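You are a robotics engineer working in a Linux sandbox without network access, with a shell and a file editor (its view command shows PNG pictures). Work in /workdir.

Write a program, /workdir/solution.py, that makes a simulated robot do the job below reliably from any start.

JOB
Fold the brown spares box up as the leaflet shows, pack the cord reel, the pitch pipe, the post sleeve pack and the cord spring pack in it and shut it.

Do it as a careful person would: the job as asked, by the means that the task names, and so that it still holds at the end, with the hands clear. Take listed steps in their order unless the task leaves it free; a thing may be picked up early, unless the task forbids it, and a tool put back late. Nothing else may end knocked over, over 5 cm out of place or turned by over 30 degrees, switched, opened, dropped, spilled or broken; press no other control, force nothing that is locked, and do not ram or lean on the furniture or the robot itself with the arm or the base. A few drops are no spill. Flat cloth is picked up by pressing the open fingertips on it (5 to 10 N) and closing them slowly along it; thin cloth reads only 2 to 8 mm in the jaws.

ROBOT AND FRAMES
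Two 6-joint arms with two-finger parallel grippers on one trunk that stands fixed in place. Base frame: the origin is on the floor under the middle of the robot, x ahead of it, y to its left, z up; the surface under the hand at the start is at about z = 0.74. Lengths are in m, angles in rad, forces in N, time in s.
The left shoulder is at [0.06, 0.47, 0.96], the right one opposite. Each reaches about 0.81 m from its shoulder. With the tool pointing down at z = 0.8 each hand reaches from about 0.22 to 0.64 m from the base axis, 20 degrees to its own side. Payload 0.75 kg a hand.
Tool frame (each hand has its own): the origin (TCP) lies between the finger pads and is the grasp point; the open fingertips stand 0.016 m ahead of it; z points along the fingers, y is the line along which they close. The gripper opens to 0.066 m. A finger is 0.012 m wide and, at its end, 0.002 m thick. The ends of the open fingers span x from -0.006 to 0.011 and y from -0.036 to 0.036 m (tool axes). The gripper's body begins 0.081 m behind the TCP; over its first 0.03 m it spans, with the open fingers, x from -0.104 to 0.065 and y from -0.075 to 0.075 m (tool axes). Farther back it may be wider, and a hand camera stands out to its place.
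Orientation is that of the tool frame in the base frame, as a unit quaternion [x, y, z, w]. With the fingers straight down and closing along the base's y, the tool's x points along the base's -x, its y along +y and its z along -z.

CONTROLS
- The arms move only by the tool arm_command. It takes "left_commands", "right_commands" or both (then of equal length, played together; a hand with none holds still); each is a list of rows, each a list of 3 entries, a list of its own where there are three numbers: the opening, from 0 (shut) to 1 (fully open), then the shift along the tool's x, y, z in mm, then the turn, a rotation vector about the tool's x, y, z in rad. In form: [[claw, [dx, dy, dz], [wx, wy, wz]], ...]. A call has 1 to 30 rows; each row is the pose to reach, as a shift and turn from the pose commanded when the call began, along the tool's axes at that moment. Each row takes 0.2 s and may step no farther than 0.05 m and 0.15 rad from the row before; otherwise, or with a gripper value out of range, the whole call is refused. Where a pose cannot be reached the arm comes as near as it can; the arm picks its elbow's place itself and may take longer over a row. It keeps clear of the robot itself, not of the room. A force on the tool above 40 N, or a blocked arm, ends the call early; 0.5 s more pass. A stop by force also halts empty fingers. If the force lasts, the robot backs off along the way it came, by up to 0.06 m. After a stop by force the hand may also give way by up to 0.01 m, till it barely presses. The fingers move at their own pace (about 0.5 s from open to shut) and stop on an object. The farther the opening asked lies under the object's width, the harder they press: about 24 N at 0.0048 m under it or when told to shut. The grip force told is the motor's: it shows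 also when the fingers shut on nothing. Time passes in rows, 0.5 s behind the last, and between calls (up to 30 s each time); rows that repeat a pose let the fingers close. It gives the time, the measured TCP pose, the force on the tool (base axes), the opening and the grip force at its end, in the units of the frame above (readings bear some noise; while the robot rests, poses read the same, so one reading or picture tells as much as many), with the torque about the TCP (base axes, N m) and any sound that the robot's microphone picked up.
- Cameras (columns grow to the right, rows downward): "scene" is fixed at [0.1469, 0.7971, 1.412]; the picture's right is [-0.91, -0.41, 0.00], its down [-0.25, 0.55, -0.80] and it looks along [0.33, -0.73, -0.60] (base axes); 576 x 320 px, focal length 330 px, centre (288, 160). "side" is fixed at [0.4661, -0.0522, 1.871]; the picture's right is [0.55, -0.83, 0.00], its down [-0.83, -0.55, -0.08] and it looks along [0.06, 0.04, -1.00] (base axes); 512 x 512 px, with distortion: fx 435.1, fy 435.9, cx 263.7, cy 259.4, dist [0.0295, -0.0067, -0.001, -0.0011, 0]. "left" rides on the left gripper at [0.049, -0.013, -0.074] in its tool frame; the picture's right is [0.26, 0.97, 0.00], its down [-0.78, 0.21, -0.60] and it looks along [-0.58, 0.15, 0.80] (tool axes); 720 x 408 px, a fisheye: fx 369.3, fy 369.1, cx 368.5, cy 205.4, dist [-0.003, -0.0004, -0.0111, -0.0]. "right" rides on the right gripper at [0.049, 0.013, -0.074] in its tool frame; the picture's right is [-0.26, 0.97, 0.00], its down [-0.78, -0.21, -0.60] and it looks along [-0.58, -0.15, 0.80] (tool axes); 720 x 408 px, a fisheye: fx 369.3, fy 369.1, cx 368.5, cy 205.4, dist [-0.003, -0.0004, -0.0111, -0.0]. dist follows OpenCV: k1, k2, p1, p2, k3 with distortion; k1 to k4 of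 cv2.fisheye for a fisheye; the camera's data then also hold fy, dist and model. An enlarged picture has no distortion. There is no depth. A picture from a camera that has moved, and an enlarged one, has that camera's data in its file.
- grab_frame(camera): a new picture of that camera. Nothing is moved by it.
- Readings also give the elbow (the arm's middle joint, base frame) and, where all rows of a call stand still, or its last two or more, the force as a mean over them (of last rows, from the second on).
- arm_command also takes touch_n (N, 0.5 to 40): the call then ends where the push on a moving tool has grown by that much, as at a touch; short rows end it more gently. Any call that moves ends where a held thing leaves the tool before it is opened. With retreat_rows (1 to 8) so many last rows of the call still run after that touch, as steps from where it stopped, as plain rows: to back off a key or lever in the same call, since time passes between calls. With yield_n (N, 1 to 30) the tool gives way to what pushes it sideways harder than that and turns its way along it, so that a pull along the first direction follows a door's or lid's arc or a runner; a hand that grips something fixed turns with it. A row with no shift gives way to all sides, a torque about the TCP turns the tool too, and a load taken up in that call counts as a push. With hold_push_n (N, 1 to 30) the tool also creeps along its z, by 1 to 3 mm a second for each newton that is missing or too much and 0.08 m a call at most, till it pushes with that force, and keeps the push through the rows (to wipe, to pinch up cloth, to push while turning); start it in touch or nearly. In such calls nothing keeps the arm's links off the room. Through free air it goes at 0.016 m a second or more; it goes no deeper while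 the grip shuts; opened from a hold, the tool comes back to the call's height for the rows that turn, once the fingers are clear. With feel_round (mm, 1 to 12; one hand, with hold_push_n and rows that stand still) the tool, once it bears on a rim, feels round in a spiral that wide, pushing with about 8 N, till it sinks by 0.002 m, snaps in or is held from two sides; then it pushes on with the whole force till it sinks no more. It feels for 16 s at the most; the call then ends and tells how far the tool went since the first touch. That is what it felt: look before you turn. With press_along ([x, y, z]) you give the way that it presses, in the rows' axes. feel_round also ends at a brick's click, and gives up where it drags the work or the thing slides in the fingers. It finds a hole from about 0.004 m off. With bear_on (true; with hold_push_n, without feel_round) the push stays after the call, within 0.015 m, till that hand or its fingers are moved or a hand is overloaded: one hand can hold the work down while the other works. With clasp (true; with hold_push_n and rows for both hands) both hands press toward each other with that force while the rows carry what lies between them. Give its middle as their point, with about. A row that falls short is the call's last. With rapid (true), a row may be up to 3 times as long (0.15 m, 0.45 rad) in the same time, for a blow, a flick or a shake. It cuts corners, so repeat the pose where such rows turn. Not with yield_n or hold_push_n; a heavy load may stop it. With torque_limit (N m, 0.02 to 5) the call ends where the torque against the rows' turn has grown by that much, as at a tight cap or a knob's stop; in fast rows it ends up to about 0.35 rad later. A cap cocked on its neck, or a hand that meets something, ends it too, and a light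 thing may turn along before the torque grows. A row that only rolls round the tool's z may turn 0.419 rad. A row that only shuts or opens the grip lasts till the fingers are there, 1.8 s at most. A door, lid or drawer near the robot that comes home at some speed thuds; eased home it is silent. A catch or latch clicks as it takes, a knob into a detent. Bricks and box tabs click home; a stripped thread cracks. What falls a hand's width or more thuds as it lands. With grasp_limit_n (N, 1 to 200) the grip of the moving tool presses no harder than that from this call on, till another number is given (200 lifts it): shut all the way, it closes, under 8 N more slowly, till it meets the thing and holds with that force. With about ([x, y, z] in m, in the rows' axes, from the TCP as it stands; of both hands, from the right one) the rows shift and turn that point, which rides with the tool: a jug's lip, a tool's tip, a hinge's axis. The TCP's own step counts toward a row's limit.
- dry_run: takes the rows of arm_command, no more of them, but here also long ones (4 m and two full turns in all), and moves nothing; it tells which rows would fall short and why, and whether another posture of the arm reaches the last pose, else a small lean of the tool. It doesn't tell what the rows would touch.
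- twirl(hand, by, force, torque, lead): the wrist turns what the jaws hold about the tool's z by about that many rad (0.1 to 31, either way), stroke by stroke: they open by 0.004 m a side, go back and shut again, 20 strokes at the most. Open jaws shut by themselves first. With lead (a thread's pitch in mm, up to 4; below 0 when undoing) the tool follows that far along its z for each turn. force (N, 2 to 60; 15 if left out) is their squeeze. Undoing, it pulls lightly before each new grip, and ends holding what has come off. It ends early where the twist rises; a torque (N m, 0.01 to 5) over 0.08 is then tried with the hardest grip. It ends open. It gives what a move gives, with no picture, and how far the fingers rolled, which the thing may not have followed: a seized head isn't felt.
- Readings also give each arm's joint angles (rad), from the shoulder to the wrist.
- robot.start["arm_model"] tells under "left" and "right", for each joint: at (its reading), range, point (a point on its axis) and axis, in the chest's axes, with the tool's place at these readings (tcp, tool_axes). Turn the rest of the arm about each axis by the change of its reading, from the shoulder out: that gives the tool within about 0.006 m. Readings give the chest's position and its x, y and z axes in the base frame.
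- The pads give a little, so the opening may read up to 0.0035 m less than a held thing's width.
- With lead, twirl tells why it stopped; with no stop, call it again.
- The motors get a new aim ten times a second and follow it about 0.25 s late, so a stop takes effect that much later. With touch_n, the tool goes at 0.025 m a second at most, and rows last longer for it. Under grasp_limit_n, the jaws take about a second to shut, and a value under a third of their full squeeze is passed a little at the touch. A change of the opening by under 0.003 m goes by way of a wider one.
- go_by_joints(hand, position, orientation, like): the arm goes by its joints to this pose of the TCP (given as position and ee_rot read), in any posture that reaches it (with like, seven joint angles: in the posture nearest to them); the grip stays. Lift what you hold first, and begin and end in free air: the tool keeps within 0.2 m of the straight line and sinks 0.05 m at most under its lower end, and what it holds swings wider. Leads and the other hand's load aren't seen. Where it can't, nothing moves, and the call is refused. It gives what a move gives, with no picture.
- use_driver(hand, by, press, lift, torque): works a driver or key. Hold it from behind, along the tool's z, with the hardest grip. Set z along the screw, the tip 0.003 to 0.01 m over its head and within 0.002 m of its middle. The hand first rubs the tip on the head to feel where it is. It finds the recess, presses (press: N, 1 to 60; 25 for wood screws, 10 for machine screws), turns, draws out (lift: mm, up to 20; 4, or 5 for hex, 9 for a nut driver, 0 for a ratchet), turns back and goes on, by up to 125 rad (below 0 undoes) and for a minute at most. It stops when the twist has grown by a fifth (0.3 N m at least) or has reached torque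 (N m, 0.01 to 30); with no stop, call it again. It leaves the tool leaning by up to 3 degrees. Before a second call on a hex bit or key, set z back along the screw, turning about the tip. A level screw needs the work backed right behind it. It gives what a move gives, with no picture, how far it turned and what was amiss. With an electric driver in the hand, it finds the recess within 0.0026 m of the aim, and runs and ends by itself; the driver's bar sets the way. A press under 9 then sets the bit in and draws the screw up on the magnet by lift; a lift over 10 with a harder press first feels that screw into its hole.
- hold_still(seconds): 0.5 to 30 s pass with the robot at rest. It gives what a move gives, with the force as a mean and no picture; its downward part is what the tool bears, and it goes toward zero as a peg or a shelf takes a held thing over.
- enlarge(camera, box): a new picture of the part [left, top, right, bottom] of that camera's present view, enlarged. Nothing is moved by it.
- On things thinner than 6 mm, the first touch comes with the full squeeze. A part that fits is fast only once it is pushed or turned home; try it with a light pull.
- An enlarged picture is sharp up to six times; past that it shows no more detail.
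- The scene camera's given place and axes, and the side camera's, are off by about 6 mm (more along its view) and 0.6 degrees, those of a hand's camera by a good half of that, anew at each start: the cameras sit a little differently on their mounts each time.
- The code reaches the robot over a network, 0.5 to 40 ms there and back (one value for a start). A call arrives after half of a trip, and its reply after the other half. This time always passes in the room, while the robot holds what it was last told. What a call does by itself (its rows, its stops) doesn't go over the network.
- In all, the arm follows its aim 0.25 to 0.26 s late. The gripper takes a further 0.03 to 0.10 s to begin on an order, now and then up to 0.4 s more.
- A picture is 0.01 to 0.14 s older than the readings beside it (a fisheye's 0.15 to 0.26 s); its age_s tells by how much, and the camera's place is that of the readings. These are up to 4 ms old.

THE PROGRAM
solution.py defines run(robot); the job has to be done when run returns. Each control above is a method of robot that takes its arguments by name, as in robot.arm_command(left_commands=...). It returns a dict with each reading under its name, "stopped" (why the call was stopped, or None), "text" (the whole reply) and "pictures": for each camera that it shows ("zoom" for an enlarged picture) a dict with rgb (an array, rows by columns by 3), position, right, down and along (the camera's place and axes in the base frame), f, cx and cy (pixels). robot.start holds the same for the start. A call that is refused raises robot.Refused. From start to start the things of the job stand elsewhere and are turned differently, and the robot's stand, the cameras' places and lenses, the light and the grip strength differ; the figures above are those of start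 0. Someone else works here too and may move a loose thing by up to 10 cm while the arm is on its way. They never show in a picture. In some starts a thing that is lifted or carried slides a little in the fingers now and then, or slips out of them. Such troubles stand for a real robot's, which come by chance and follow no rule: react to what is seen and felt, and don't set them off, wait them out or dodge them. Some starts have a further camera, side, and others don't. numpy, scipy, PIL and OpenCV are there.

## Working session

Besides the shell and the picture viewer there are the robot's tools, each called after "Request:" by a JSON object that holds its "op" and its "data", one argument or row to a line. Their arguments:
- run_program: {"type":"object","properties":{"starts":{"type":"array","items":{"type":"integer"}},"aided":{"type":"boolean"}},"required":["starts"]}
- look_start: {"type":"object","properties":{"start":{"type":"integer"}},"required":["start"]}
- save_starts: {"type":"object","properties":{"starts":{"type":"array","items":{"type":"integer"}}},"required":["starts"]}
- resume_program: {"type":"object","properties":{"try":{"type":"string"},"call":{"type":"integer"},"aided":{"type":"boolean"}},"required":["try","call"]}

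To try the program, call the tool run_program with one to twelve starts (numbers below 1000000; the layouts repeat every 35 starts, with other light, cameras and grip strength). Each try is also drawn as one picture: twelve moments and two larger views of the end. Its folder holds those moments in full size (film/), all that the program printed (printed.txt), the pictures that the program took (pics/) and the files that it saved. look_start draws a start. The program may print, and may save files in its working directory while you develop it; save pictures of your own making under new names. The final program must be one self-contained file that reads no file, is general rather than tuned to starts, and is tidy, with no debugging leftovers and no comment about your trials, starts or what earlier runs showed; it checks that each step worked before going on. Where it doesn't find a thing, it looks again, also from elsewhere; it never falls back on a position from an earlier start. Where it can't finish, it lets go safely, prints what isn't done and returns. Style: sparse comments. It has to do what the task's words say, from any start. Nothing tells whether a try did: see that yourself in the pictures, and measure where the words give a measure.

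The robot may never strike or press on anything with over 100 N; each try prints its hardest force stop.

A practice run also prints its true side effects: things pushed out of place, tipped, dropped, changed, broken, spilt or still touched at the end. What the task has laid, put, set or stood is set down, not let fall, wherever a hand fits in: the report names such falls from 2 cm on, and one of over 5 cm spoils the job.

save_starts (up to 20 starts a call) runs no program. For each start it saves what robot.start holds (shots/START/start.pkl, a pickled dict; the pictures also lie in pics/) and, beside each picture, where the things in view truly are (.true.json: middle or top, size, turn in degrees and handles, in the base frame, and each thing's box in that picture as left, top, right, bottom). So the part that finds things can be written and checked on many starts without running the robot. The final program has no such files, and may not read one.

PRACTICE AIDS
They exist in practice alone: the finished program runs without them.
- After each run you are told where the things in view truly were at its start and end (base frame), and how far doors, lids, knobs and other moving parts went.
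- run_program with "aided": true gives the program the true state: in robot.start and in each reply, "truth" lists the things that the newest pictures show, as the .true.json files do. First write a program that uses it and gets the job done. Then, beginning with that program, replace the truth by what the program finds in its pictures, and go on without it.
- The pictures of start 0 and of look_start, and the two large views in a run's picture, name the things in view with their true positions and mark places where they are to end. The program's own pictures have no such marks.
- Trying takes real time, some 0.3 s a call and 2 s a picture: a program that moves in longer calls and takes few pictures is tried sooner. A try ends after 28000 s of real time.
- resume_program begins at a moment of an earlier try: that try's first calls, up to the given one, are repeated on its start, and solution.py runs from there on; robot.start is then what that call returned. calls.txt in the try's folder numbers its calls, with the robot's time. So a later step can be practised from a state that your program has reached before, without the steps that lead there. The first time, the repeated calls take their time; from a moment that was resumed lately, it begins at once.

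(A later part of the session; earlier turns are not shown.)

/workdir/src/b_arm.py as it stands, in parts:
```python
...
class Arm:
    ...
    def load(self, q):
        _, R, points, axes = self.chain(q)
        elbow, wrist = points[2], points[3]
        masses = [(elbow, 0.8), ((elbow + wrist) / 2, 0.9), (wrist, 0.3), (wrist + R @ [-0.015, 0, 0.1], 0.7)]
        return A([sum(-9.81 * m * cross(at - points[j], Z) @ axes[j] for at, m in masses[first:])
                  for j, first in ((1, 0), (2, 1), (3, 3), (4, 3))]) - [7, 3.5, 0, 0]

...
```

View /workdir/v/m.png

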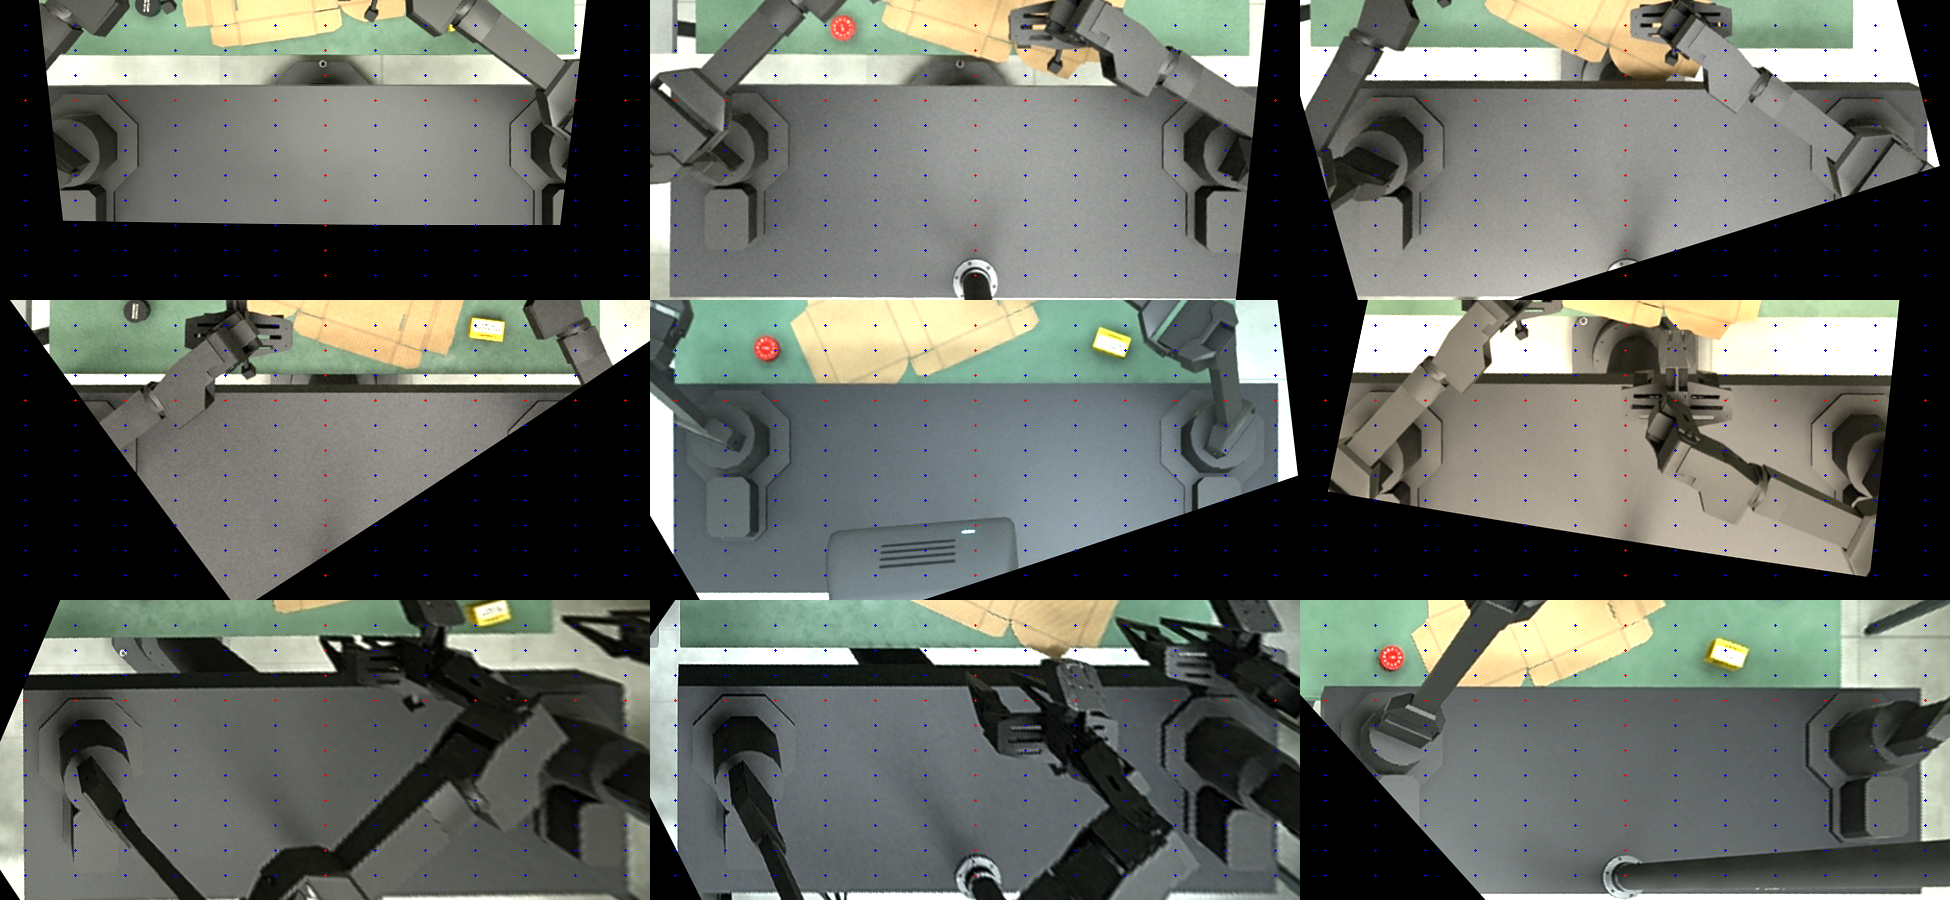

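```bash
cd /workdir; ls -la . src dev; cat src/a_base.py src/b_arm.py
```

```text
.:
total 52
drwxr-xr-x  9 agent agent 4096 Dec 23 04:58 .
drwxr-xr-x 22 root  root  4096 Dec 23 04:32 ..
drwxr-xr-x  3 agent agent 4096 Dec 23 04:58 dev
-rw-r--r--  1 agent agent  737 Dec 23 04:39 montage.py
drwxr-xr-x  2 agent agent 4096 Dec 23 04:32 pics
drwxr-xr-x 11 agent agent 4096 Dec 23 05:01 runs
drwxr-xr-x 37 agent agent 4096 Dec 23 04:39 shots
-rw-r--r--  1 agent agent  967 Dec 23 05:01 solution.py
drwxr-xr-x  2 agent agent 4096 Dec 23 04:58 src
drwxr-xr-x  3 agent agent 4096 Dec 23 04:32 start0
-rw-r--r--  1 agent agent  740 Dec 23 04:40 tab.py
drwxr-xr-x  2 agent agent 4096 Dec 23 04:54 v

dev:
total 36
drwxr-xr-x 3 agent agent 4096 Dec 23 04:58 .
drwxr-xr-x 9 agent agent 4096 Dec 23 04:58 ..
drwxr-xr-x 2 agent agent 4096 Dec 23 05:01 __pycache__
-rw-r--r-- 1 agent agent 1891 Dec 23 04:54 calfit.py
-rw-r--r-- 1 agent agent 1209 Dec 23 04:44 cam.py
-rw-r--r-- 1 agent agent 3839 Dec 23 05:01 devlib.py
-rw-r--r-- 1 agent agent 2870 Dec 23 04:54 fit0.py
-rw-r--r-- 1 agent agent 1563 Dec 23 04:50 kin.py
-rw-r--r-- 1 agent agent 3741 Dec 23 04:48 lib0.py

src:
total 32
drwxr-xr-x 2 agent agent  4096 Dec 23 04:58 .
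drwxr-xr-x 9 agent agent  4096 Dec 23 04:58 ..
-rw-r--r-- 1 agent agent  1197 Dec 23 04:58 a_base.py
-rw-r--r-- 1 agent agent 10069 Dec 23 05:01 b_arm.py
-rw-r--r-- 1 agent agent  7303 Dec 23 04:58 c_view.py
import cv2
import numpy as np
from scipy.ndimage import map_coordinates
from scipy.optimize import least_squares
from scipy.spatial.transform import Rotation

A = np.array
MM = 1e-3
TABLE = 0.74
CARD = 0.003
X, Y, Z = np.eye(3)
rad = np.radians


class Failed(Exception):
    pass


def unit(v):
    v = np.asarray(v, float)
    return v / np.linalg.norm(v)


def cross(a, b):
    return A([a[1] * b[2] - a[2] * b[1], a[2] * b[0] - a[0] * b[2], a[0] * b[1] - a[1] * b[0]])


def rot(v):
    return cv2.Rodrigues(np.asarray(v, float))[0]


def log_rot(R):
    return Rotation.from_matrix(R).as_rotvec()


def rot_y(a):
    c, s = np.cos(a), np.sin(a)
    return A([[c, 0, s], [0, 1, 0], [-s, 0, c]])


def rot_z(a):
    c, s = np.cos(a), np.sin(a)
    return A([[c, -s, 0], [s, c, 0], [0, 0, 1]])


def wrap(a):
    return (a + np.pi) % (2 * np.pi) - np.pi


def frame(z, y):
    z = unit(z)
    y = unit(np.asarray(y, float) - z * (z @ y))
    return np.column_stack([cross(y, z), y, z])


def leaning(heading, lean, roll=0.0):
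    """Fingers lean towards a heading, from straight down (degrees)."""
    return rot_z(rad(heading)) @ rot_y(-rad(lean)) @ np.diag([-1.0, 1, -1]) @ rot_z(rad(roll))


# ---------------------------------------------------------------- arms

UPPER, FORE, HAND, ELBOW_BEND = 0.3059, 0.3, 0.1997, 0.1974
TIP = A([0.0, 0.0, 0.016])
Q_LOW = A([-3.0, -1.75, 0.40, -2.95, -1.78, -2.98])
Q_HIGH = A([3.0, 1.19, 3.0, 2.95, 2.15, 2.98])
STIFFNESS = A([150.0, 200.0, 200.0, 40.0, 60.0, 20.0])
PLAY = A([[2.3, 13, 7, 2, 1.5, 3], [-2.3, -19.5, -7, -2, -4, -3]]) * 1e-3
FULL_OPEN = 0.066


class Arm:
    """Poses are those of the shut fingertips, corrected by the calibration."""

    def __init__(self, name):
        self.name = name
        self.side = 1 if name == 'left' else -1
        self.shoulder = A([0.06, 0.47 * self.side, 0.96])
        self.signs = A([-1, 1, 1, -1, 1, -1]) if name == 'left' else np.ones(6)
        self.errors = np.zeros(16)
        self.play = PLAY.copy()
        self.way = np.zeros(6)
        self.trim = np.zeros(6)
        self.force = np.zeros(3)

    def chain(self, q):
        base = rot_z(q[0])
        elbow = self.shoulder + base @ rot_y(q[1] + ELBOW_BEND)[:, 2] * UPPER
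        fore = base @ rot_y(q[1] + q[2])
        wrist = elbow + fore[:, 2] * FORE
        rolled = fore @ rot_z(q[3])
        R = rolled @ rot_y(q[4]) @ rot_z(q[5])
        points = [self.shoulder, self.shoulder, elbow, wrist, wrist, wrist]
        axes = [Z, base[:, 1], base[:, 1], fore[:, 2], rolled[:, 1], R[:, 2]]
        return wrist + R[:, 2] * HAND, R, points, axes

    def tip(self, q):
        p, R = self.chain(q)[:2]
        return p + R @ TIP, R

    def jacobian(self, q):
        p, R, points, axes = self.chain(q)
        p = p + R @ TIP
        return A([[*cross(a, p - o), *a] for o, a in zip(points, axes)]).T

    def solve(self, p, R, near=None, limits=True):
        w = p - R @ (TIP + Z * HAND) - self.shoulder
        r = np.hypot(w[0], w[1])
        c = (r * r + w[2] ** 2 - UPPER ** 2 - FORE ** 2) / (2 * UPPER * FORE)
        if c > 1 and limits:
            return None
        c = min(c, 1)
        bend = np.arccos(c)
        q0 = np.arctan2(w[1], w[0])
        q1 = np.arctan2(r, w[2]) - np.arctan2(FORE * np.sin(bend), UPPER + FORE * c) - ELBOW_BEND
        q2 = bend + ELBOW_BEND
        M = (rot_z(q0) @ rot_y(q1 + q2)).T @ R
        q3, q4, q5 = np.arctan2(M[1, 2], M[0, 2]), np.arccos(min(M[2, 2], 1)), np.arctan2(M[2, 1], -M[2, 0])
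        q = A([q0, q1, q2, q3, q4, q5])
        if near is not None:
            both = [q, A([q0, q1, q2, q3 + np.pi, -q4, q5 + np.pi])]
            q = min((near + wrap(s - near) for s in both), key=lambda s: np.abs(s - near).sum())
        if limits and (np.any(q < Q_LOW) or np.any(q > Q_HIGH)):
            return None
        return q

    def joints_at(self, p, R, near):
        q = near.copy()
        for _ in range(3):
            at, turn = self.tip(q)
            J = self.jacobian(q) * A([1, 1, 1, 0.2, 0.2, 0.2])[:, None]
            miss = np.r_[p - at, 0.2 * log_rot(R @ turn.T)]
            q += np.linalg.solve(J.T @ J + 1e-4 * np.eye(6), J.T @ miss)
        return q

    def load(self, q):
        _, R, points, axes = self.chain(q)
        elbow, wrist = points[2], points[3]
        masses = [(elbow, 0.8), ((elbow + wrist) / 2, 0.9), (wrist, 0.3), (wrist + R @ [-0.015, 0, 0.1], 0.7)]
        return A([sum(-9.81 * m * cross(at - points[j], Z) @ axes[j] for at, m in masses[first:])
                  for j, first in ((1, 0), (2, 1), (3, 3), (4, 3))]) - [7, 3.5, 0, 0]

    def offset(self, q, errors=None, load=None):
        errors = self.errors if errors is None else errors
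        d = errors[:6].copy()
        d[1:5] += errors[6:10] * (self.load(q) if load is None else load)
        return d

    def read(self, reply):
        R = Rotation.from_quat(reply[self.name + '_ee_rot']).as_matrix()
        p = A(reply[self.name + '_position'])
        self.told = p, R
        near = A(reply[self.name + '_joint angles'])[[0, 1, 3, 4, 5, 6]] * self.signs
        self.motors = self.joints_at(p + R @ TIP, R, near)
        self.width = reply[self.name + '_grip_width']
        self.felt = A(reply[self.name + '_contact_force'])

    @property
    def q(self):
        return self.motors + self.offset(self.motors)

    @property
    def pose(self):
        return self.tip(self.q)

    def rest_here(self):
        self.aim_q = self.q
        self.aim = self.pose
        self.force = np.zeros(3)

    def command_for(self, q, force):
        """Motor aim that brings the joints to q through friction, pressing with force."""
        step = q - self.aim_q
        self.way = np.clip(self.way + step / 0.002, -1, 1)
        self.aim_q = q
        lead = (self.play[0] + self.play[1]) / 2 + self.way * (self.play[0] - self.play[1]) / 2
        press = self.jacobian(q)[:3].T @ force / STIFFNESS
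        return self.chain(q - self.offset(q) + lead + press + self.trim)[:2]


class Goal:
    def __init__(self, p=None, R=None, grip=None, force=None):
        self.p, self.R, self.grip, self.force = p, R, grip, force


class Rig:
    def __init__(self, robot):
        self.robot = robot
        self.left, self.right = self.arms = Arm('left'), Arm('right')
        for arm in self.arms:
            arm.read(robot.start)
            arm.command = arm.told
            arm.grip = min(1.0, arm.width / FULL_OPEN)
            arm.rest_here()

    def other(self, arm):
        return self.left if arm is self.right else self.right

    def call(self, name, **arguments):
        reply = getattr(self.robot, name)(**arguments)
        if 'left_position' in reply:
            for arm in self.arms:
                arm.read(reply)
        return reply

    def rows(self, paths, speed):
        """Cuts the straight pieces between goals into rows of equal number for all arms."""
        now = {a: (*a.aim, a.grip, a.force, a.aim_q) for a in paths}
        rows = {a: [] for a in paths}
        for k in range(max(map(len, paths.values()))):
            ends, n = {}, 1
            for a, path in paths.items():
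                g = path[k] if k < len(path) else Goal()
                given = (g.p, g.R, g.grip, g.force)
                p, R, grip, force = (old if new is None else new for old, new in zip(now[a], given))
                turn = log_rot(now[a][1].T @ R)
                ends[a] = A(p, float), turn, grip, A(force, float)
                way = np.linalg.norm(p - now[a][0]) + np.linalg.norm(force - now[a][3]) * MM
                n = max(n, way / (0.2 * speed), np.linalg.norm(turn) / min(0.13, 1.6 * speed))
            n = int(np.ceil(n))
            for a in paths:
                p0, R0, _, f0, q = now[a]
                p, turn, grip, force = ends[a]
                for s in np.arange(1, n + 1) / n:
                    at, R = p0 + (p - p0) * s, R0 @ rot(turn * s)
                    q = a.solve(at, R, q)
                    if q is None:
                        raise Failed(f'the {a.name} hand does not reach {at.round(3)}')
                    now[a] = (at, R, grip, f0 + (force - f0) * s, q)
                    rows[a].append(now[a])
        return rows

    def play(self, rows, **options):
        commands = {a: [] for a in rows}
        last = {a: a.command for a in rows}
        for k in range(len(next(iter(rows.values())))):
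            new = {a: a.command_for(rows[a][k][4], rows[a][k][3]) for a in rows}
            turns = {a: log_rot(last[a][1].T @ new[a][1]) for a in rows}
            n = int(np.ceil(max(max(np.linalg.norm(new[a][0] - last[a][0]) / 0.049,
                                    np.linalg.norm(turns[a]) / 0.148, 0.1) for a in rows)))
            for a in rows:
                for s in np.arange(1, n + 1) / n:
                    p = last[a][0] + (new[a][0] - last[a][0]) * s
                    commands[a].append((p, last[a][1] @ rot(turns[a] * s), rows[a][k][2]))
            last = new
        for a in rows:
            p, R, a.grip, a.force, _ = rows[a][-1]
            a.aim = p, R
        total = len(next(iter(commands.values())))
        size = int(np.ceil(total / np.ceil(total / 22)))
        for first in range(0, total, size):
            arguments = {}
            for a in rows:
                p0, R0 = a.command
                part = commands[a][first:first + size]
                arguments[a.name + '_commands'] = [
                    [float(grip), (R0.T @ (p - p0) / MM).tolist(), log_rot(R0.T @ R).tolist()] for p, R, grip in part]
                a.command = part[-1][:2]
            reply = self.call('arm_command', **arguments, **options)
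            if reply['stopped']:
                for a in self.arms:
                    a.command = a.told
                    a.way[:] = 0
                    a.rest_here()
                break
        self.reply = reply
        return reply['stopped']

    def move(self, paths, speed=0.15, wait=0, **options):
        rows = self.rows(paths, speed)
        for a in rows:
            rows[a] += rows[a][-1:] * wait
        return self.play(rows, **options)

    def go(self, arm, p=None, R=None, grip=None, force=None, **options):
        return self.move({arm: [Goal(p, R, grip, force)]}, **options)

    def settle(self, *arms, within=0.0012):
        """In free air: takes out what friction has left between aim and pose."""
        for _ in range(3):
            off = [a for a in arms if np.linalg.norm(a.pose[0] - a.aim[0]) > within]
            if not off:
                break
            for a in off:
                miss = a.aim_q - a.q
                stuck = np.abs(miss) > 0.0012
                onward = stuck & (miss * a.way > 0)
                a.trim += np.where(onward, miss, 0) * 0.8
                a.way = np.where(stuck, np.sign(miss), a.way)
            self.move({a: [Goal()] for a in off}, wait=1)
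        for a in arms:
            a.trim *= 1.0

    def look(self, camera, box=None):
        if box is None:
            picture = self.call('grab_frame', camera=camera)['pictures'][camera]
        else:
            picture = self.call('enlarge', camera=camera, box=box)['pictures']['zoom']
        return View(picture, next((a for a in self.arms if a.name == camera), None), camera)
```

```bash
cd /workdir; cat src/c_view.py dev/devlib.py; cat solution.py
```

```text
# ---------------------------------------------------------------- cameras

class View:
    def __init__(self, picture, arm, name):
        self.name, self.arm, self.data = name, arm, picture
        self.rgb = picture['rgb']
        u, _, vt = np.linalg.svd(np.column_stack([picture['right'], picture['down'], picture['along']]))
        self.told = A(picture['position'], float), u @ vt
        self.mount_error = np.zeros(6)
        if arm is not None:
            self.motors, self.load = arm.motors.copy(), arm.load(arm.motors)
            p, R = arm.chain(self.motors)[:2]
            self.mount = R.T @ (self.told[0] - p), R.T @ self.told[1]
        self.place(None)
        image = cv2.GaussianBlur(self.rgb.astype(np.float32), (0, 0), 0.6)
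        self.red, self.bright = image[..., 0], image.max(2)
        self.warm = np.log((image[..., 0] + 3) / (image[..., 1] + 3))

    def pose_with(self, errors):
        if self.arm is None:
            errors = self.mount_error if errors is None else errors
            return self.told[0] + errors[:3], rot(errors[3:]) @ self.told[1]
        errors = self.arm.errors if errors is None else errors
        p, R = self.arm.chain(self.motors + self.arm.offset(self.motors, errors, self.load))[:2]
        return p + R @ (self.mount[0] + errors[10:13]), R @ rot(errors[13:16]) @ self.mount[1]

    def place(self, errors):
        self.p, self.R = self.pose_with(errors)

    def project(self, points, pose=None):
        p, R = (self.p, self.R) if pose is None else pose
        v = (points - p) @ R
        x, y, z = v[..., 0], v[..., 1], v[..., 2]
        d, model = self.data, self.data.get('model')
        if model == 'fisheye':
            r = np.hypot(x, y) + 1e-12
            t = np.minimum(np.arctan2(r, z), 1.35)
            k = d['dist']
            scale = t * (1 + t ** 2 * (k[0] + t ** 2 * (k[1] + t ** 2 * (k[2] + t ** 2 * k[3])))) / r
            x, y = x * scale, y * scale
        else:
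            z = np.maximum(z, 1e-3)
            x, y = np.clip(x / z, -3, 3), np.clip(y / z, -3, 3)
            if model == 'radial':
                k1, k2, p1, p2, k3 = d['dist']
                r2 = np.minimum(x * x + y * y, 2.5)
                scale = 1 + r2 * (k1 + r2 * (k2 + r2 * k3))
                x, y = (x * scale + 2 * p1 * x * y + p2 * (r2 + 2 * x * x),
                        y * scale + p1 * (r2 + 2 * y * y) + 2 * p2 * x * y)
        return np.stack([d['f'] * x + d['cx'], d.get('fy', d['f']) * y + d['cy']], -1)

    @staticmethod
    def sample(image, uv):
        return map_coordinates(image, [uv[..., 1], uv[..., 0]], order=1, cval=np.nan)


HALF_OUTLINE = [(0, -193.3), (35.8, -193.3), (37.9, -196.1), (68.8, -196.1), (70.8, -193.3), (90.7, -193.3),
                (93.6, -137.8), (97.8, -137.8), (99.7, -142.3), (135.4, -142.3), (145.3, -122.3), (145.3, -83.4),
                (147.3, -83.4), (147.3, 83.4), (145.3, 83.4), (145.3, 121.5), (135.4, 141.2), (99.7, 141.2),
                (96.2, 137.8), (92, 138.5), (92.3, 144), (100.1, 145.2), (109, 151.2), (117.2, 160.5),
                (126.1, 173.9), (134.5, 190.6), (134.5, 276.5), (92, 293.3), (92, 300.3), (86.6, 300.3),
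                (75, 342.5), (0, 342.5)]
OUTLINE = A(HALF_OUTLINE + [(-x, y) for x, y in HALF_OUTLINE[::-1]]) * MM


def outline_samples(step=0.006):
    points, normals = [], []
    for a, b in zip(OUTLINE[:-1], OUTLINE[1:]):
        length = np.linalg.norm(b - a)
        n = int(length / step + 0.5) if length > 0.009 else 0
        for k in range(n):
            points.append([*(a + (b - a) * (k + 0.5) / n), CARD])
            normals.append([(b - a)[1] / length, -(b - a)[0] / length, 0])
    return A(points), A(normals)


def placed(pose, points):
    """Box axes to base frame; pose is x, y and yaw."""
    return np.asarray(points) @ rot_z(pose[2]).T + [pose[0], pose[1], TABLE]


def find_outline(view, points, normals, reach):
    """Searches across the expected outline for the step from card to table."""
    uv = view.project(points)
    along = view.project(points + np.cross(Z, normals) * MM) - uv
    n = along[:, ::-1] * [1, -1] / (np.linalg.norm(along, axis=1)[:, None] + 1e-9)
    n *= np.sign(np.sum(n * (view.project(points + normals * MM) - uv), 1))[:, None]
    s = np.arange(-reach - 8, reach + 8.1, 0.5)
    line = uv[:, None] + n[:, None] * s[None, :, None]
    warm, bright, red = (view.sample(image, line) for image in (view.warm, view.bright, view.red))
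    k = np.arange(16, len(s) - 16)
    likely = (warm[:, k - 6] > 0.05) & (warm[:, k + 14] < warm[:, k - 6] - 0.25) & (warm[:, k + 14] < -0.05)
    likely &= (bright[:, k - 6] > 60) & (bright[:, k + 14] > 0.3 * bright[:, k - 6])
    score = np.nan_to_num(red[:, k - 2] - red[:, k + 2])
    best = (score * likely).argmax(1)
    i = np.flatnonzero(((score * likely).max(1) > 12) & (best > 0) & (best < len(k) - 1))
    a, b, c = (score[i, best[i] + d] for d in (-1, 0, 1))
    shift = s[k][best[i]] + np.clip(0.25 * (a - c) / (a - 2 * b + c - 1e-9), -0.5, 0.5)
    return i, uv[i] + n[i] * shift[:, None], n[i]


def gauss_newton(residuals, x, spread, scale, rounds=4):
    """Robust fit; spread is the standard deviation of a zero-mean prior on x."""
    for _ in range(rounds):
        r = residuals(x)
        J = np.column_stack([(residuals(x + d) - r) / 1e-5 for d in np.eye(len(x)) * 1e-5])
        w = 1 / (1 + (r / scale) ** 2) / scale ** 2
        H = J.T @ (J * w[:, None]) + np.diag(1 / spread ** 2)
        x = x - np.linalg.solve(H, J.T @ (w * r) + x / spread ** 2)
    return x, H


ARM_SPREAD = A([0.015] * 3 + [0.03] * 3 + [0.002, 0.003, 0.005, 0.005] + [0.003] * 3 + [0.007] * 3)
MOUNT_SPREAD = A([0.008] * 3 + [0.01] * 3)


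def calibrate(rig, views, pose):
    """Fits the blank's place and the errors of joints and cameras to the outline in all views."""
    points, normals = outline_samples()
    names = sorted({v.name for v in views})
    by_hand = {v.name: v.arm is not None for v in views}
    spread = np.concatenate([[0.05, 0.05, 0.2]] + [ARM_SPREAD if by_hand[n] else MOUNT_SPREAD for n in names])
    ends = np.cumsum([3] + [16 if by_hand[n] else 6 for n in names])
    part = {n: slice(a, b) for n, a, b in zip(names, ends, ends[1:])}
    x = np.zeros(len(spread))
    for reach in (40, 30, 20, 12, 6, 4):
        at = pose + x[:3]
        found = []
        for v in views:
            v.place(x[part[v.name]])
            found.append(find_outline(v, placed(at, points), normals @ rot_z(at[2]).T,
                                      reach if v.arm else max(4, reach // 3)))

        def residuals(x):
            world = placed(pose + x[:3], points)
            return np.concatenate([np.sum((v.project(world[i], v.pose_with(x[part[v.name]])) - uv) * n, 1)
                                   for v, (i, uv, n) in zip(views, found)])
        x = gauss_newton(residuals, x, spread, max(1.0, reach / 5), 2)[0]
    for arm in rig.arms:
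        if arm.name in part:
            arm.errors = x[part[arm.name]].copy()
            arm.aim_q = arm.aim_q + arm.offset(arm.aim_q)
            arm.aim = arm.tip(arm.aim_q)
    rig.mount_errors = {n: x[part[n]] for n in names if not by_hand[n]}
    for v in views:
        v.place(x[part[v.name]])
    return pose + x[:3], np.median(np.abs(residuals(x))), [len(f[0]) for f in found]


import glob,sys,pickle,time,os
exec(''.join(open(f).read() for f in sorted(glob.glob('/workdir/src/*.py'))))
np.set_printoptions(precision=4,suppress=True,linewidth=170)
class Spy:
    """wraps the robot: counts calls, keeps the truth"""
    def __init__(s,robot,n=0): s.r=robot; s.start=robot.start; s.Refused=robot.Refused; s.n=n; s.truth={}; s.fresh=set(); s.note(robot.start)
    def note(s,r):
        if r.get('truth'): s.fresh=set()
        for t in r.get('truth') or []:
            k=t['name'].replace('brown spares box ',''); s.truth[k]=t; s.fresh.add(k)
        for l in r.get('text','').split('\n'):
            if not(l.startswith(('left','right','clock','chest','taken','stops so far')) and 'short' not in l or 'times; it has' in l): print('   >>',s.n,l[:250])
        if 'clock' in r: s.clock=r['clock']
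    def __getattr__(s,name):
        def f(**k):
            s.n+=1; r=getattr(s.r,name)(**k); s.note(r); return r
        return f
SHORT={'right side':'RS','left side':'LS','right front ear':'RFE','left front ear':'LFE','right back ear':'RBE','left back ear':'LBE','front wall':'FW','wall top':'WT','inner wall':'IW','back wall':'BW','lid':'LID','lid flap':'FL','right lid wing':'RW','left lid wing':'LW'}
def true_pose(rig):
    T=rig.robot.truth; t=T['brown spares box']; yaw=rad(t['yaw'])
    ks=[k for k in('lid flap','lid','back wall','front wall') if k in rig.robot.fresh and abs(T[k]['pivot'][2]-0.7415)<0.002]
    if ks:
        k=ks[0]; d=(A(T[k]['pivot'])-t['centre'])*(-1 if k=='front wall' else 1); y2=np.arctan2(d[1],d[0])-np.pi/2
        if abs(wrap(y2-yaw))<rad(0.8): yaw+=np.clip(wrap(y2-yaw),-rad(0.5),rad(0.5))
    return A([*t['centre'][:2],yaw])
def state(rig,tag='',cam='scene'):
    if cam: rig.call('grab_frame',camera=cam)
    T=rig.robot.truth
    if not T: return
    t=T['brown spares box']
    print(f'[{rig.robot.n}] {tag} |',' '.join(f"{s}={T[k]['now']:.0f}" for k,s in SHORT.items() if k in rig.robot.fresh and abs(T[k]['now'])>=0.5),'| box',t['centre'],t['yaw'],t['tilt'])
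def show(rig,a,tag='',box=None):
    p,R=a.pose; e=p-a.aim[0]; o=p*1000; F=a.felt
    if box is not None: B=rot_z(box[2]); o=(p-[box[0],box[1],TABLE])@B*1000; e=e@B; F=F@B
    print(f'  {tag} {a.name} p',o.round(1),'err',(e*1000).round(1),'deg',np.degrees(log_rot(R@a.aim[1].T)).round(1),'F',F.round(0),'w %.1f'%(a.width*1000))
def save(rig,name,**extra):
    r=rig.robot; rig.robot=None; rp=getattr(rig,'reply',None); rig.reply=None
    pickle.dump((rig,r.n,r.truth,extra),open(name+'.pkl','wb')); rig.robot=r; rig.reply=rp; print('saved',name,'at call',r.n)
def restore(robot,path):
    rig,n,truth,extra=pickle.load(open(path,'rb')); rig.robot=Spy(robot,n); rig.robot.truth={**truth,**rig.robot.truth}; return rig,extra
def quiet(): sys.stdout=open('log.txt','w',buffering=1)
def zoom(rig,p,size=0.3,cam='side'):
    d=rig.cams[cam]; v=View(d,None,cam); uv=v.project(A(p)); r=size/2*d['f']/np.linalg.norm(A(p)-v.p)
    h,w=d['rgb'].shape[:2]
    return rig.look(cam,[int(max(0,uv[0]-r)),int(max(0,uv[1]-r)),int(min(w,uv[0]+r)),int(min(h,uv[1]+r))])
def quick_cal(rig,pose):
    views=[]
    for dx,dy,z,head,lean,roll in((0.33,0.16,0.95,0,0,0),(0.30,0.17,0.88,-40,25,20),(0.42,0.20,0.92,-90,5,0),(0.45,0.2,0.86,-100,30,-25),(0.40,0.17,0.93,-30,10,100),(0.36,0.15,0.84,-30,0,-20)):
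        rig.move({a:[Goal(A([dx,dy*a.side+pose[1]*0.3,z]),leaning(head*a.side,lean,roll*a.side),1)] for a in rig.arms},wait=2)
        views+=[rig.look(a.name) for a in rig.arms]
    views+=[rig.look(c) for c in rig.cams]
    t=time.time(); out=calibrate(rig,views,pose); print('cal',out,pose,time.time()-t)
    for a in rig.arms: print((a.errors*1000).round(1))
    return out[0]
def begin(robot):
    quiet(); rig=Rig(Spy(robot)); rig.cams={c:p for c,p in robot.start['pictures'].items() if c in('scene','side')}
    return rig
import sys; sys.path.insert(0,'/workdir/dev')
from devlib import *
def run(robot):
    quiet(); rig,ex_=restore(robot,'/workdir/runs/009_start5/cal.pkl'); box=ex_['box']; L,R=rig.arms
    W=lambda x,y,z:placed(box,A([x,y,z])*MM); B=rot_z(box[2]); yaw=np.degrees(box[2])
    RR=leaning(yaw-90,45,90)
    rig.move({L:[Goal(W(0,150,60),leaning(-55,30)),Goal(W(0,150,12))],R:[Goal(W(0,352,60),RR),Goal(W(0,352,10))]})
    rig.settle(L,R); show(rig,L,'',box); show(rig,R,'',box)
    rig.move({L:[Goal(W(0,150,5),force=-Z*6)],R:[Goal(W(0,352,1))]},speed=0.03); show(rig,L,'',box); show(rig,R,'',box)
    rig.go(R,W(0,342,1.5),force=B@[0,-4,0],speed=0.02); show(rig,R,'',box); state(rig,'at edge','right')
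    for a in (5,10,15,20,30,45,60,75,90):
        c,s=np.cos(rad(a)),np.sin(rad(a))
        rig.go(R,W(0,300.5+41*c,1.5+41*s),force=B@[0,-4*c,-4*s],speed=0.02); show(rig,R,a,box); state(rig,a,'right')
    rig.go(R,W(0,310,70),force=0*Z); state(rig,'released','right')
```

View /workdir/start0/pics/000_scene.png

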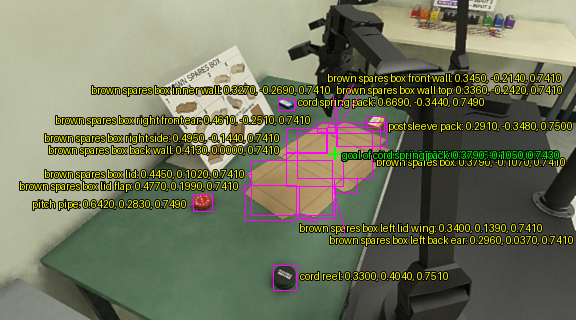

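```bash
cd /workdir; ls v runs runs/010_start5 runs/010_start5/*/ | head -120; cat montage.py; cat runs/010_start5/log.txt | head -50
```

```text
runs:
003_start5
004_start5
005_start5
006_start5
007_start5
008_start3
008_start5
009_start5
010_start5

runs/010_start5:
calls.txt
film
film.png
log.txt
pics
printed.txt
solution.py

runs/010_start5/film/:
00_0s.png
01_7s.png
02_7s.png
03_12s.png
04_20s.png
05_20s.png
06_26s.png
07_26s.png
08_31s.png
09_37s.png
10_37s.png
11_38s.png

runs/010_start5/pics/:
033_right.json
033_right.png
035_right.json
035_right.png
037_right.json
037_right.png
039_right.json
039_right.png
042_right.json
042_right.png
044_right.json
044_right.png
046_right.json
046_right.png
048_right.json
048_right.png
050_right.json
050_right.png
053_right.json
053_right.png
055_right.json
055_right.png

v:
cal.pkl
m.png
m2.png
o.png
p.png
import sys,cv2,numpy as np
def mont(ims,cols,scale=1.0,labels=None):
    ims=[cv2.resize(i,None,fx=scale,fy=scale,interpolation=cv2.INTER_AREA if scale<1 else cv2.INTER_CUBIC) for i in ims]
    h=max(i.shape[0] for i in ims); w=max(i.shape[1] for i in ims)
    rows=(len(ims)+cols-1)//cols
    out=np.zeros((rows*h,cols*w,3),np.uint8)
    for k,i in enumerate(ims):
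        r,c=divmod(k,cols); out[r*h:r*h+i.shape[0],c*w:c*w+i.shape[1]]=i
        if labels: cv2.putText(out,str(labels[k]),(c*w+3,r*h+14),0,0.5,(0,255,255),1)
    return out
if __name__=='__main__':
    out,cols,scale=sys.argv[1],int(sys.argv[2]),float(sys.argv[3]); fs=sys.argv[4:]
    cv2.imwrite(out,mont([cv2.imread(f) for f in fs],cols,scale,[f[-28:] for f in fs]))
   left p [  1.1 148.7   8.5] err [ 1.1 -1.3 -3.5] deg [ 0.4  0.3 -0.1] F [ 1. -1. -5.] w 0.0
   right p [  0.4 353.2   8.1] err [ 0.4  1.2 -1.9] deg [-0.2  0.3 -0.3] F [ 2.  1. -3.] w 0.0
   left p [ -0.2 149.6   7.8] err [-0.2 -0.4  2.8] deg [ 0.   0.1 -0. ] F [ 4. -6.  9.] w 0.0
   right p [  0.1 352.2   2. ] err [0.1 0.2 1. ] deg [ 0.2 -0.2 -0. ] F [7. 1. 4.] w 0.0
   right p [  0.7 342.1   1.5] err [ 0.7  0.1 -0. ] deg [0.2 0.2 0. ] F [10.  6.  4.] w 0.0
[28] at edge |  | box [0.418, 0.12, 0.741] -172.0 0
  5 right p [  0.9 342.1   2.4] err [ 0.9  0.8 -2.7] deg [-0.2  0.6 -0.3] F [-4.  6. -5.] w 0.0
[30] 5 | FL=0 | box [0.418, 0.12, 0.741] -172.0 0
  10 right p [  0.7 342.1   5.6] err [ 0.7  1.2 -3.1] deg [-0.   0.3 -0. ] F [-9.  5. -7.] w 0.0
[32] 10 | LID=1 FL=1 | box [0.418, 0.12, 0.741] -172.0 0
  15 right p [  0.6 342.1   8.4] err [ 0.6  2.  -3.7] deg [-0.   0.2 -0.1] F [-8.  5. -7.] w 0.0
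[34] 15 | LID=2 FL=1 | box [0.418, 0.12, 0.741] -172.0 0
  20 right p [  0.6 341.8  11.8] err [ 0.6  2.8 -3.7] deg [-0.   0.1 -0. ] F [-8.  6. -7.] w 0.0
[36] 20 | LID=3 FL=2 | box [0.418, 0.12, 0.741] -172.0 0
  30 right p [  0.9 341.7  16.9] err [ 0.9  5.6 -5.1] deg [-0.4  0.2 -0. ] F [-10.   6.  -6.] w 0.0
[38] 30 | LID=4 FL=3 | box [0.418, 0.12, 0.741] -172.0 0
  45 right p [  0.5 340.4  24. ] err [ 0.5 10.9 -6.4] deg [-0.8  0.3 -0.2] F [-8.  9. -4.] w 0.0
[40] 45 | LID=6 FL=5 | box [0.418, 0.12, 0.741] -172.0 0
  60 right p [ -0.2 339.1  28.7] err [-0.2 18.1 -8.3] deg [-1.1  0.3 -0.6] F [-2. 13. -3.] w 0.0
[42] 60 | LID=6 FL=10 | box [0.418, 0.12, 0.741] -171.0 0
  75 right p [  2.7 315.9  33.5] err [ 2.7  4.8 -7.6] deg [-0.9  0.3  0. ] F [ 2. -1. -4.] w 0.0
[44] 75 | FL=16 | box [0.419, 0.121, 0.742] -171.0 0
  90 right p [  3.5 303.9  35.9] err [ 3.5  3.4 -6.6] deg [-0.8  0.7  0. ] F [ 2.  1. -2.] w 0.0
[46] 90 | FL=16 | box [0.419, 0.121, 0.742] -171.0 0
[48] released | FL=16 | box [0.419, 0.121, 0.742] -171.0 0
```

```bash
cd /workdir; python3 -c "
import json
d=json.load(open('shots/5/pics/000_side.true.json'))
print(type(d))
for t in (d if isinstance(d,list) else d.get('things',d)): print(t)
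"; ls runs/003_start5/pics runs/004_start5/pics; cat runs/010_start5/printed.txt
```

```text
<class 'dict'>
{'name': 'brown spares box', 'centre': [0.419, 0.119, 0.741], 'size': [0.193, 0.173, 0.003], 'yaw': -172.0, 'tilt': 0, 'foot_top_z': [0.74, 0.743], 'box': [175, 215, 259, 305]}
{'name': 'cord reel', 'centre': [0.348, 0.378, 0.751], 'size': [0.05, 0.05, 0.022], 'yaw': 176.0, 'tilt': 0, 'foot_top_z': [0.74, 0.762], 'box': [91, 278, 116, 300]}
{'name': 'brown spares box inside', 'top': [0.419, 0.117, 0.743], 'size': [0.166, 0.136], 'yaw': -172.0}
{'name': 'pitch pipe', 'centre': [0.539, 0.362, 0.749], 'size': [0.053, 0.053, 0.018], 'yaw': -23.0, 'tilt': 0, 'foot_top_z': [0.74, 0.758], 'box': [122, 208, 127, 219]}
{'name': 'post sleeve pack', 'centre': [0.317, -0.304, 0.75], 'size': [0.07, 0.042, 0.02], 'yaw': -81.0, 'tilt': 0, 'foot_top_z': [0.74, 0.76], 'box': [384, 305, 391, 312]}
{'name': 'cord spring pack', 'centre': [0.388, -0.306, 0.749], 'size': [0.062, 0.036, 0.018], 'yaw': -107.0, 'tilt': 0, 'foot_top_z': [0.74, 0.758], 'box': [386, 259, 413, 279]}
{'name': 'brown spares box right lid wing', 'centre': [0.34, -0.117, 0.741], 'handles': [[0.327, -0.131, 0.741]], 'moves': 'turns', 'axis': [-0.14, 0.99, 0.0], 'pivot': [0.359, -0.111, 0.741], 'now': 0.0, 'shut_open': [90.0, 0.0], 'box': [282, 280, 343, 304]}
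{'name': 'brown spares box right back ear', 'centre': [0.314, -0.009, 0.741], 'handles': [[0.321, -0.03, 0.741]], 'moves': 'turns', 'axis': [-0.99, -0.14, 0.0], 'pivot': [0.309, 0.019, 0.741], 'now': 0.0, 'shut_open': [90.0, 0.0], 'box': [257, 291, 284, 315]}
{'name': 'brown spares box lid', 'centre': [0.45, -0.098, 0.741], 'moves': 'turns', 'axis': [-0.99, -0.14, 0.0], 'pivot': [0.438, -0.017, 0.741], 'now': 0.0, 'shut_open': [90.0, 0.0], 'box': [268, 209, 338, 289]}
{'name': 'brown spares box back wall', 'centre': [0.435, 0.008, 0.741], 'moves': 'turns', 'axis': [-0.99, -0.14, 0.0], 'pivot': [0.431, 0.033, 0.741], 'now': -0.0, 'shut_open': [90.0, 0.0], 'box': [247, 212, 281, 294]}
{'name': 'brown spares box front wall', 'centre': [0.403, 0.23, 0.741], 'moves': 'turns', 'axis': [0.99, 0.14, 0.0], 'pivot': [0.406, 0.205, 0.741], 'now': -0.0, 'shut_open': [90.0, 0.0], 'box': [154, 225, 185, 309]}
{'name': 'brown spares box wall top', 'centre': [0.398, 0.259, 0.741], 'moves': 'turns', 'axis': [0.99, 0.14, 0.0], 'pivot': [0.399, 0.255, 0.741], 'now': -0.0, 'shut_open': [90.0, 0.0], 'box': [151, 230, 163, 308]}
{'name': 'brown spares box right front ear', 'centre': [0.282, 0.213, 0.741], 'handles': [[0.283, 0.236, 0.741]], 'moves': 'turns', 'axis': [0.99, 0.14, 0.0], 'pivot': [0.285, 0.184, 0.741], 'now': -0.0, 'shut_open': [90.0, 0.0], 'box': [160, 306, 189, 329]}
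{'name': 'brown spares box inner wall', 'centre': [0.394, 0.287, 0.741], 'handles': [[0.392, 0.304, 0.741]], 'moves': 'turns', 'axis': [0.99, 0.14, 0.0], 'pivot': [0.398, 0.262, 0.741], 'now': -0.0, 'shut_open': [90.0, 0.0], 'box': [131, 230, 160, 310]}
{'name': 'brown spares box lid flap', 'centre': [0.465, -0.199, 0.741], 'handles': [[0.467, -0.213, 0.741]], 'moves': 'turns', 'axis': [-0.99, -0.14, 0.0], 'pivot': [0.462, -0.178, 0.741], 'now': 0.0, 'shut_open': [90.0, 0.0], 'box': [336, 206, 359, 238]}
{'name': 'brown spares box right side', 'centre': [0.298, 0.102, 0.741], 'moves': 'turns', 'axis': [-0.14, 0.99, 0.0], 'pivot': [0.323, 0.105, 0.741], 'now': 0.0, 'shut_open': [90.0, 0.0], 'box': [186, 294, 261, 327]}
runs/003_start5/pics:
000_left.json
000_left.png
000_right.json
000_right.png
000_scene.json
000_scene.png
000_side.json
000_side.png
001_zoom.json
001_zoom.png
002_zoom.json
002_zoom.png
003_zoom.json
003_zoom.png
004_zoom.json
004_zoom.png
005_zoom.json
005_zoom.png
006_zoom.json
006_zoom.png
007_zoom.json
007_zoom.png
008_zoom.json
008_zoom.png
009_zoom.json
009_zoom.png
010_zoom.json
010_zoom.png
011_zoom.json
011_zoom.png
012_zoom.json
012_zoom.png
013_zoom.json
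013_zoom.png

runs/004_start5/pics:
000_left.json
000_left.png
000_right.json
000_right.png
000_scene.json
000_scene.png
000_side.json
000_side.png
002_side.json
002_side.png
003_zoom.json
003_zoom.png
004_zoom.json
004_zoom.png
005_zoom.json
005_zoom.png
006_zoom.json
006_zoom.png
007_zoom.json
007_zoom.png
008_zoom.json
008_zoom.png
009_zoom.json
009_zoom.png
```

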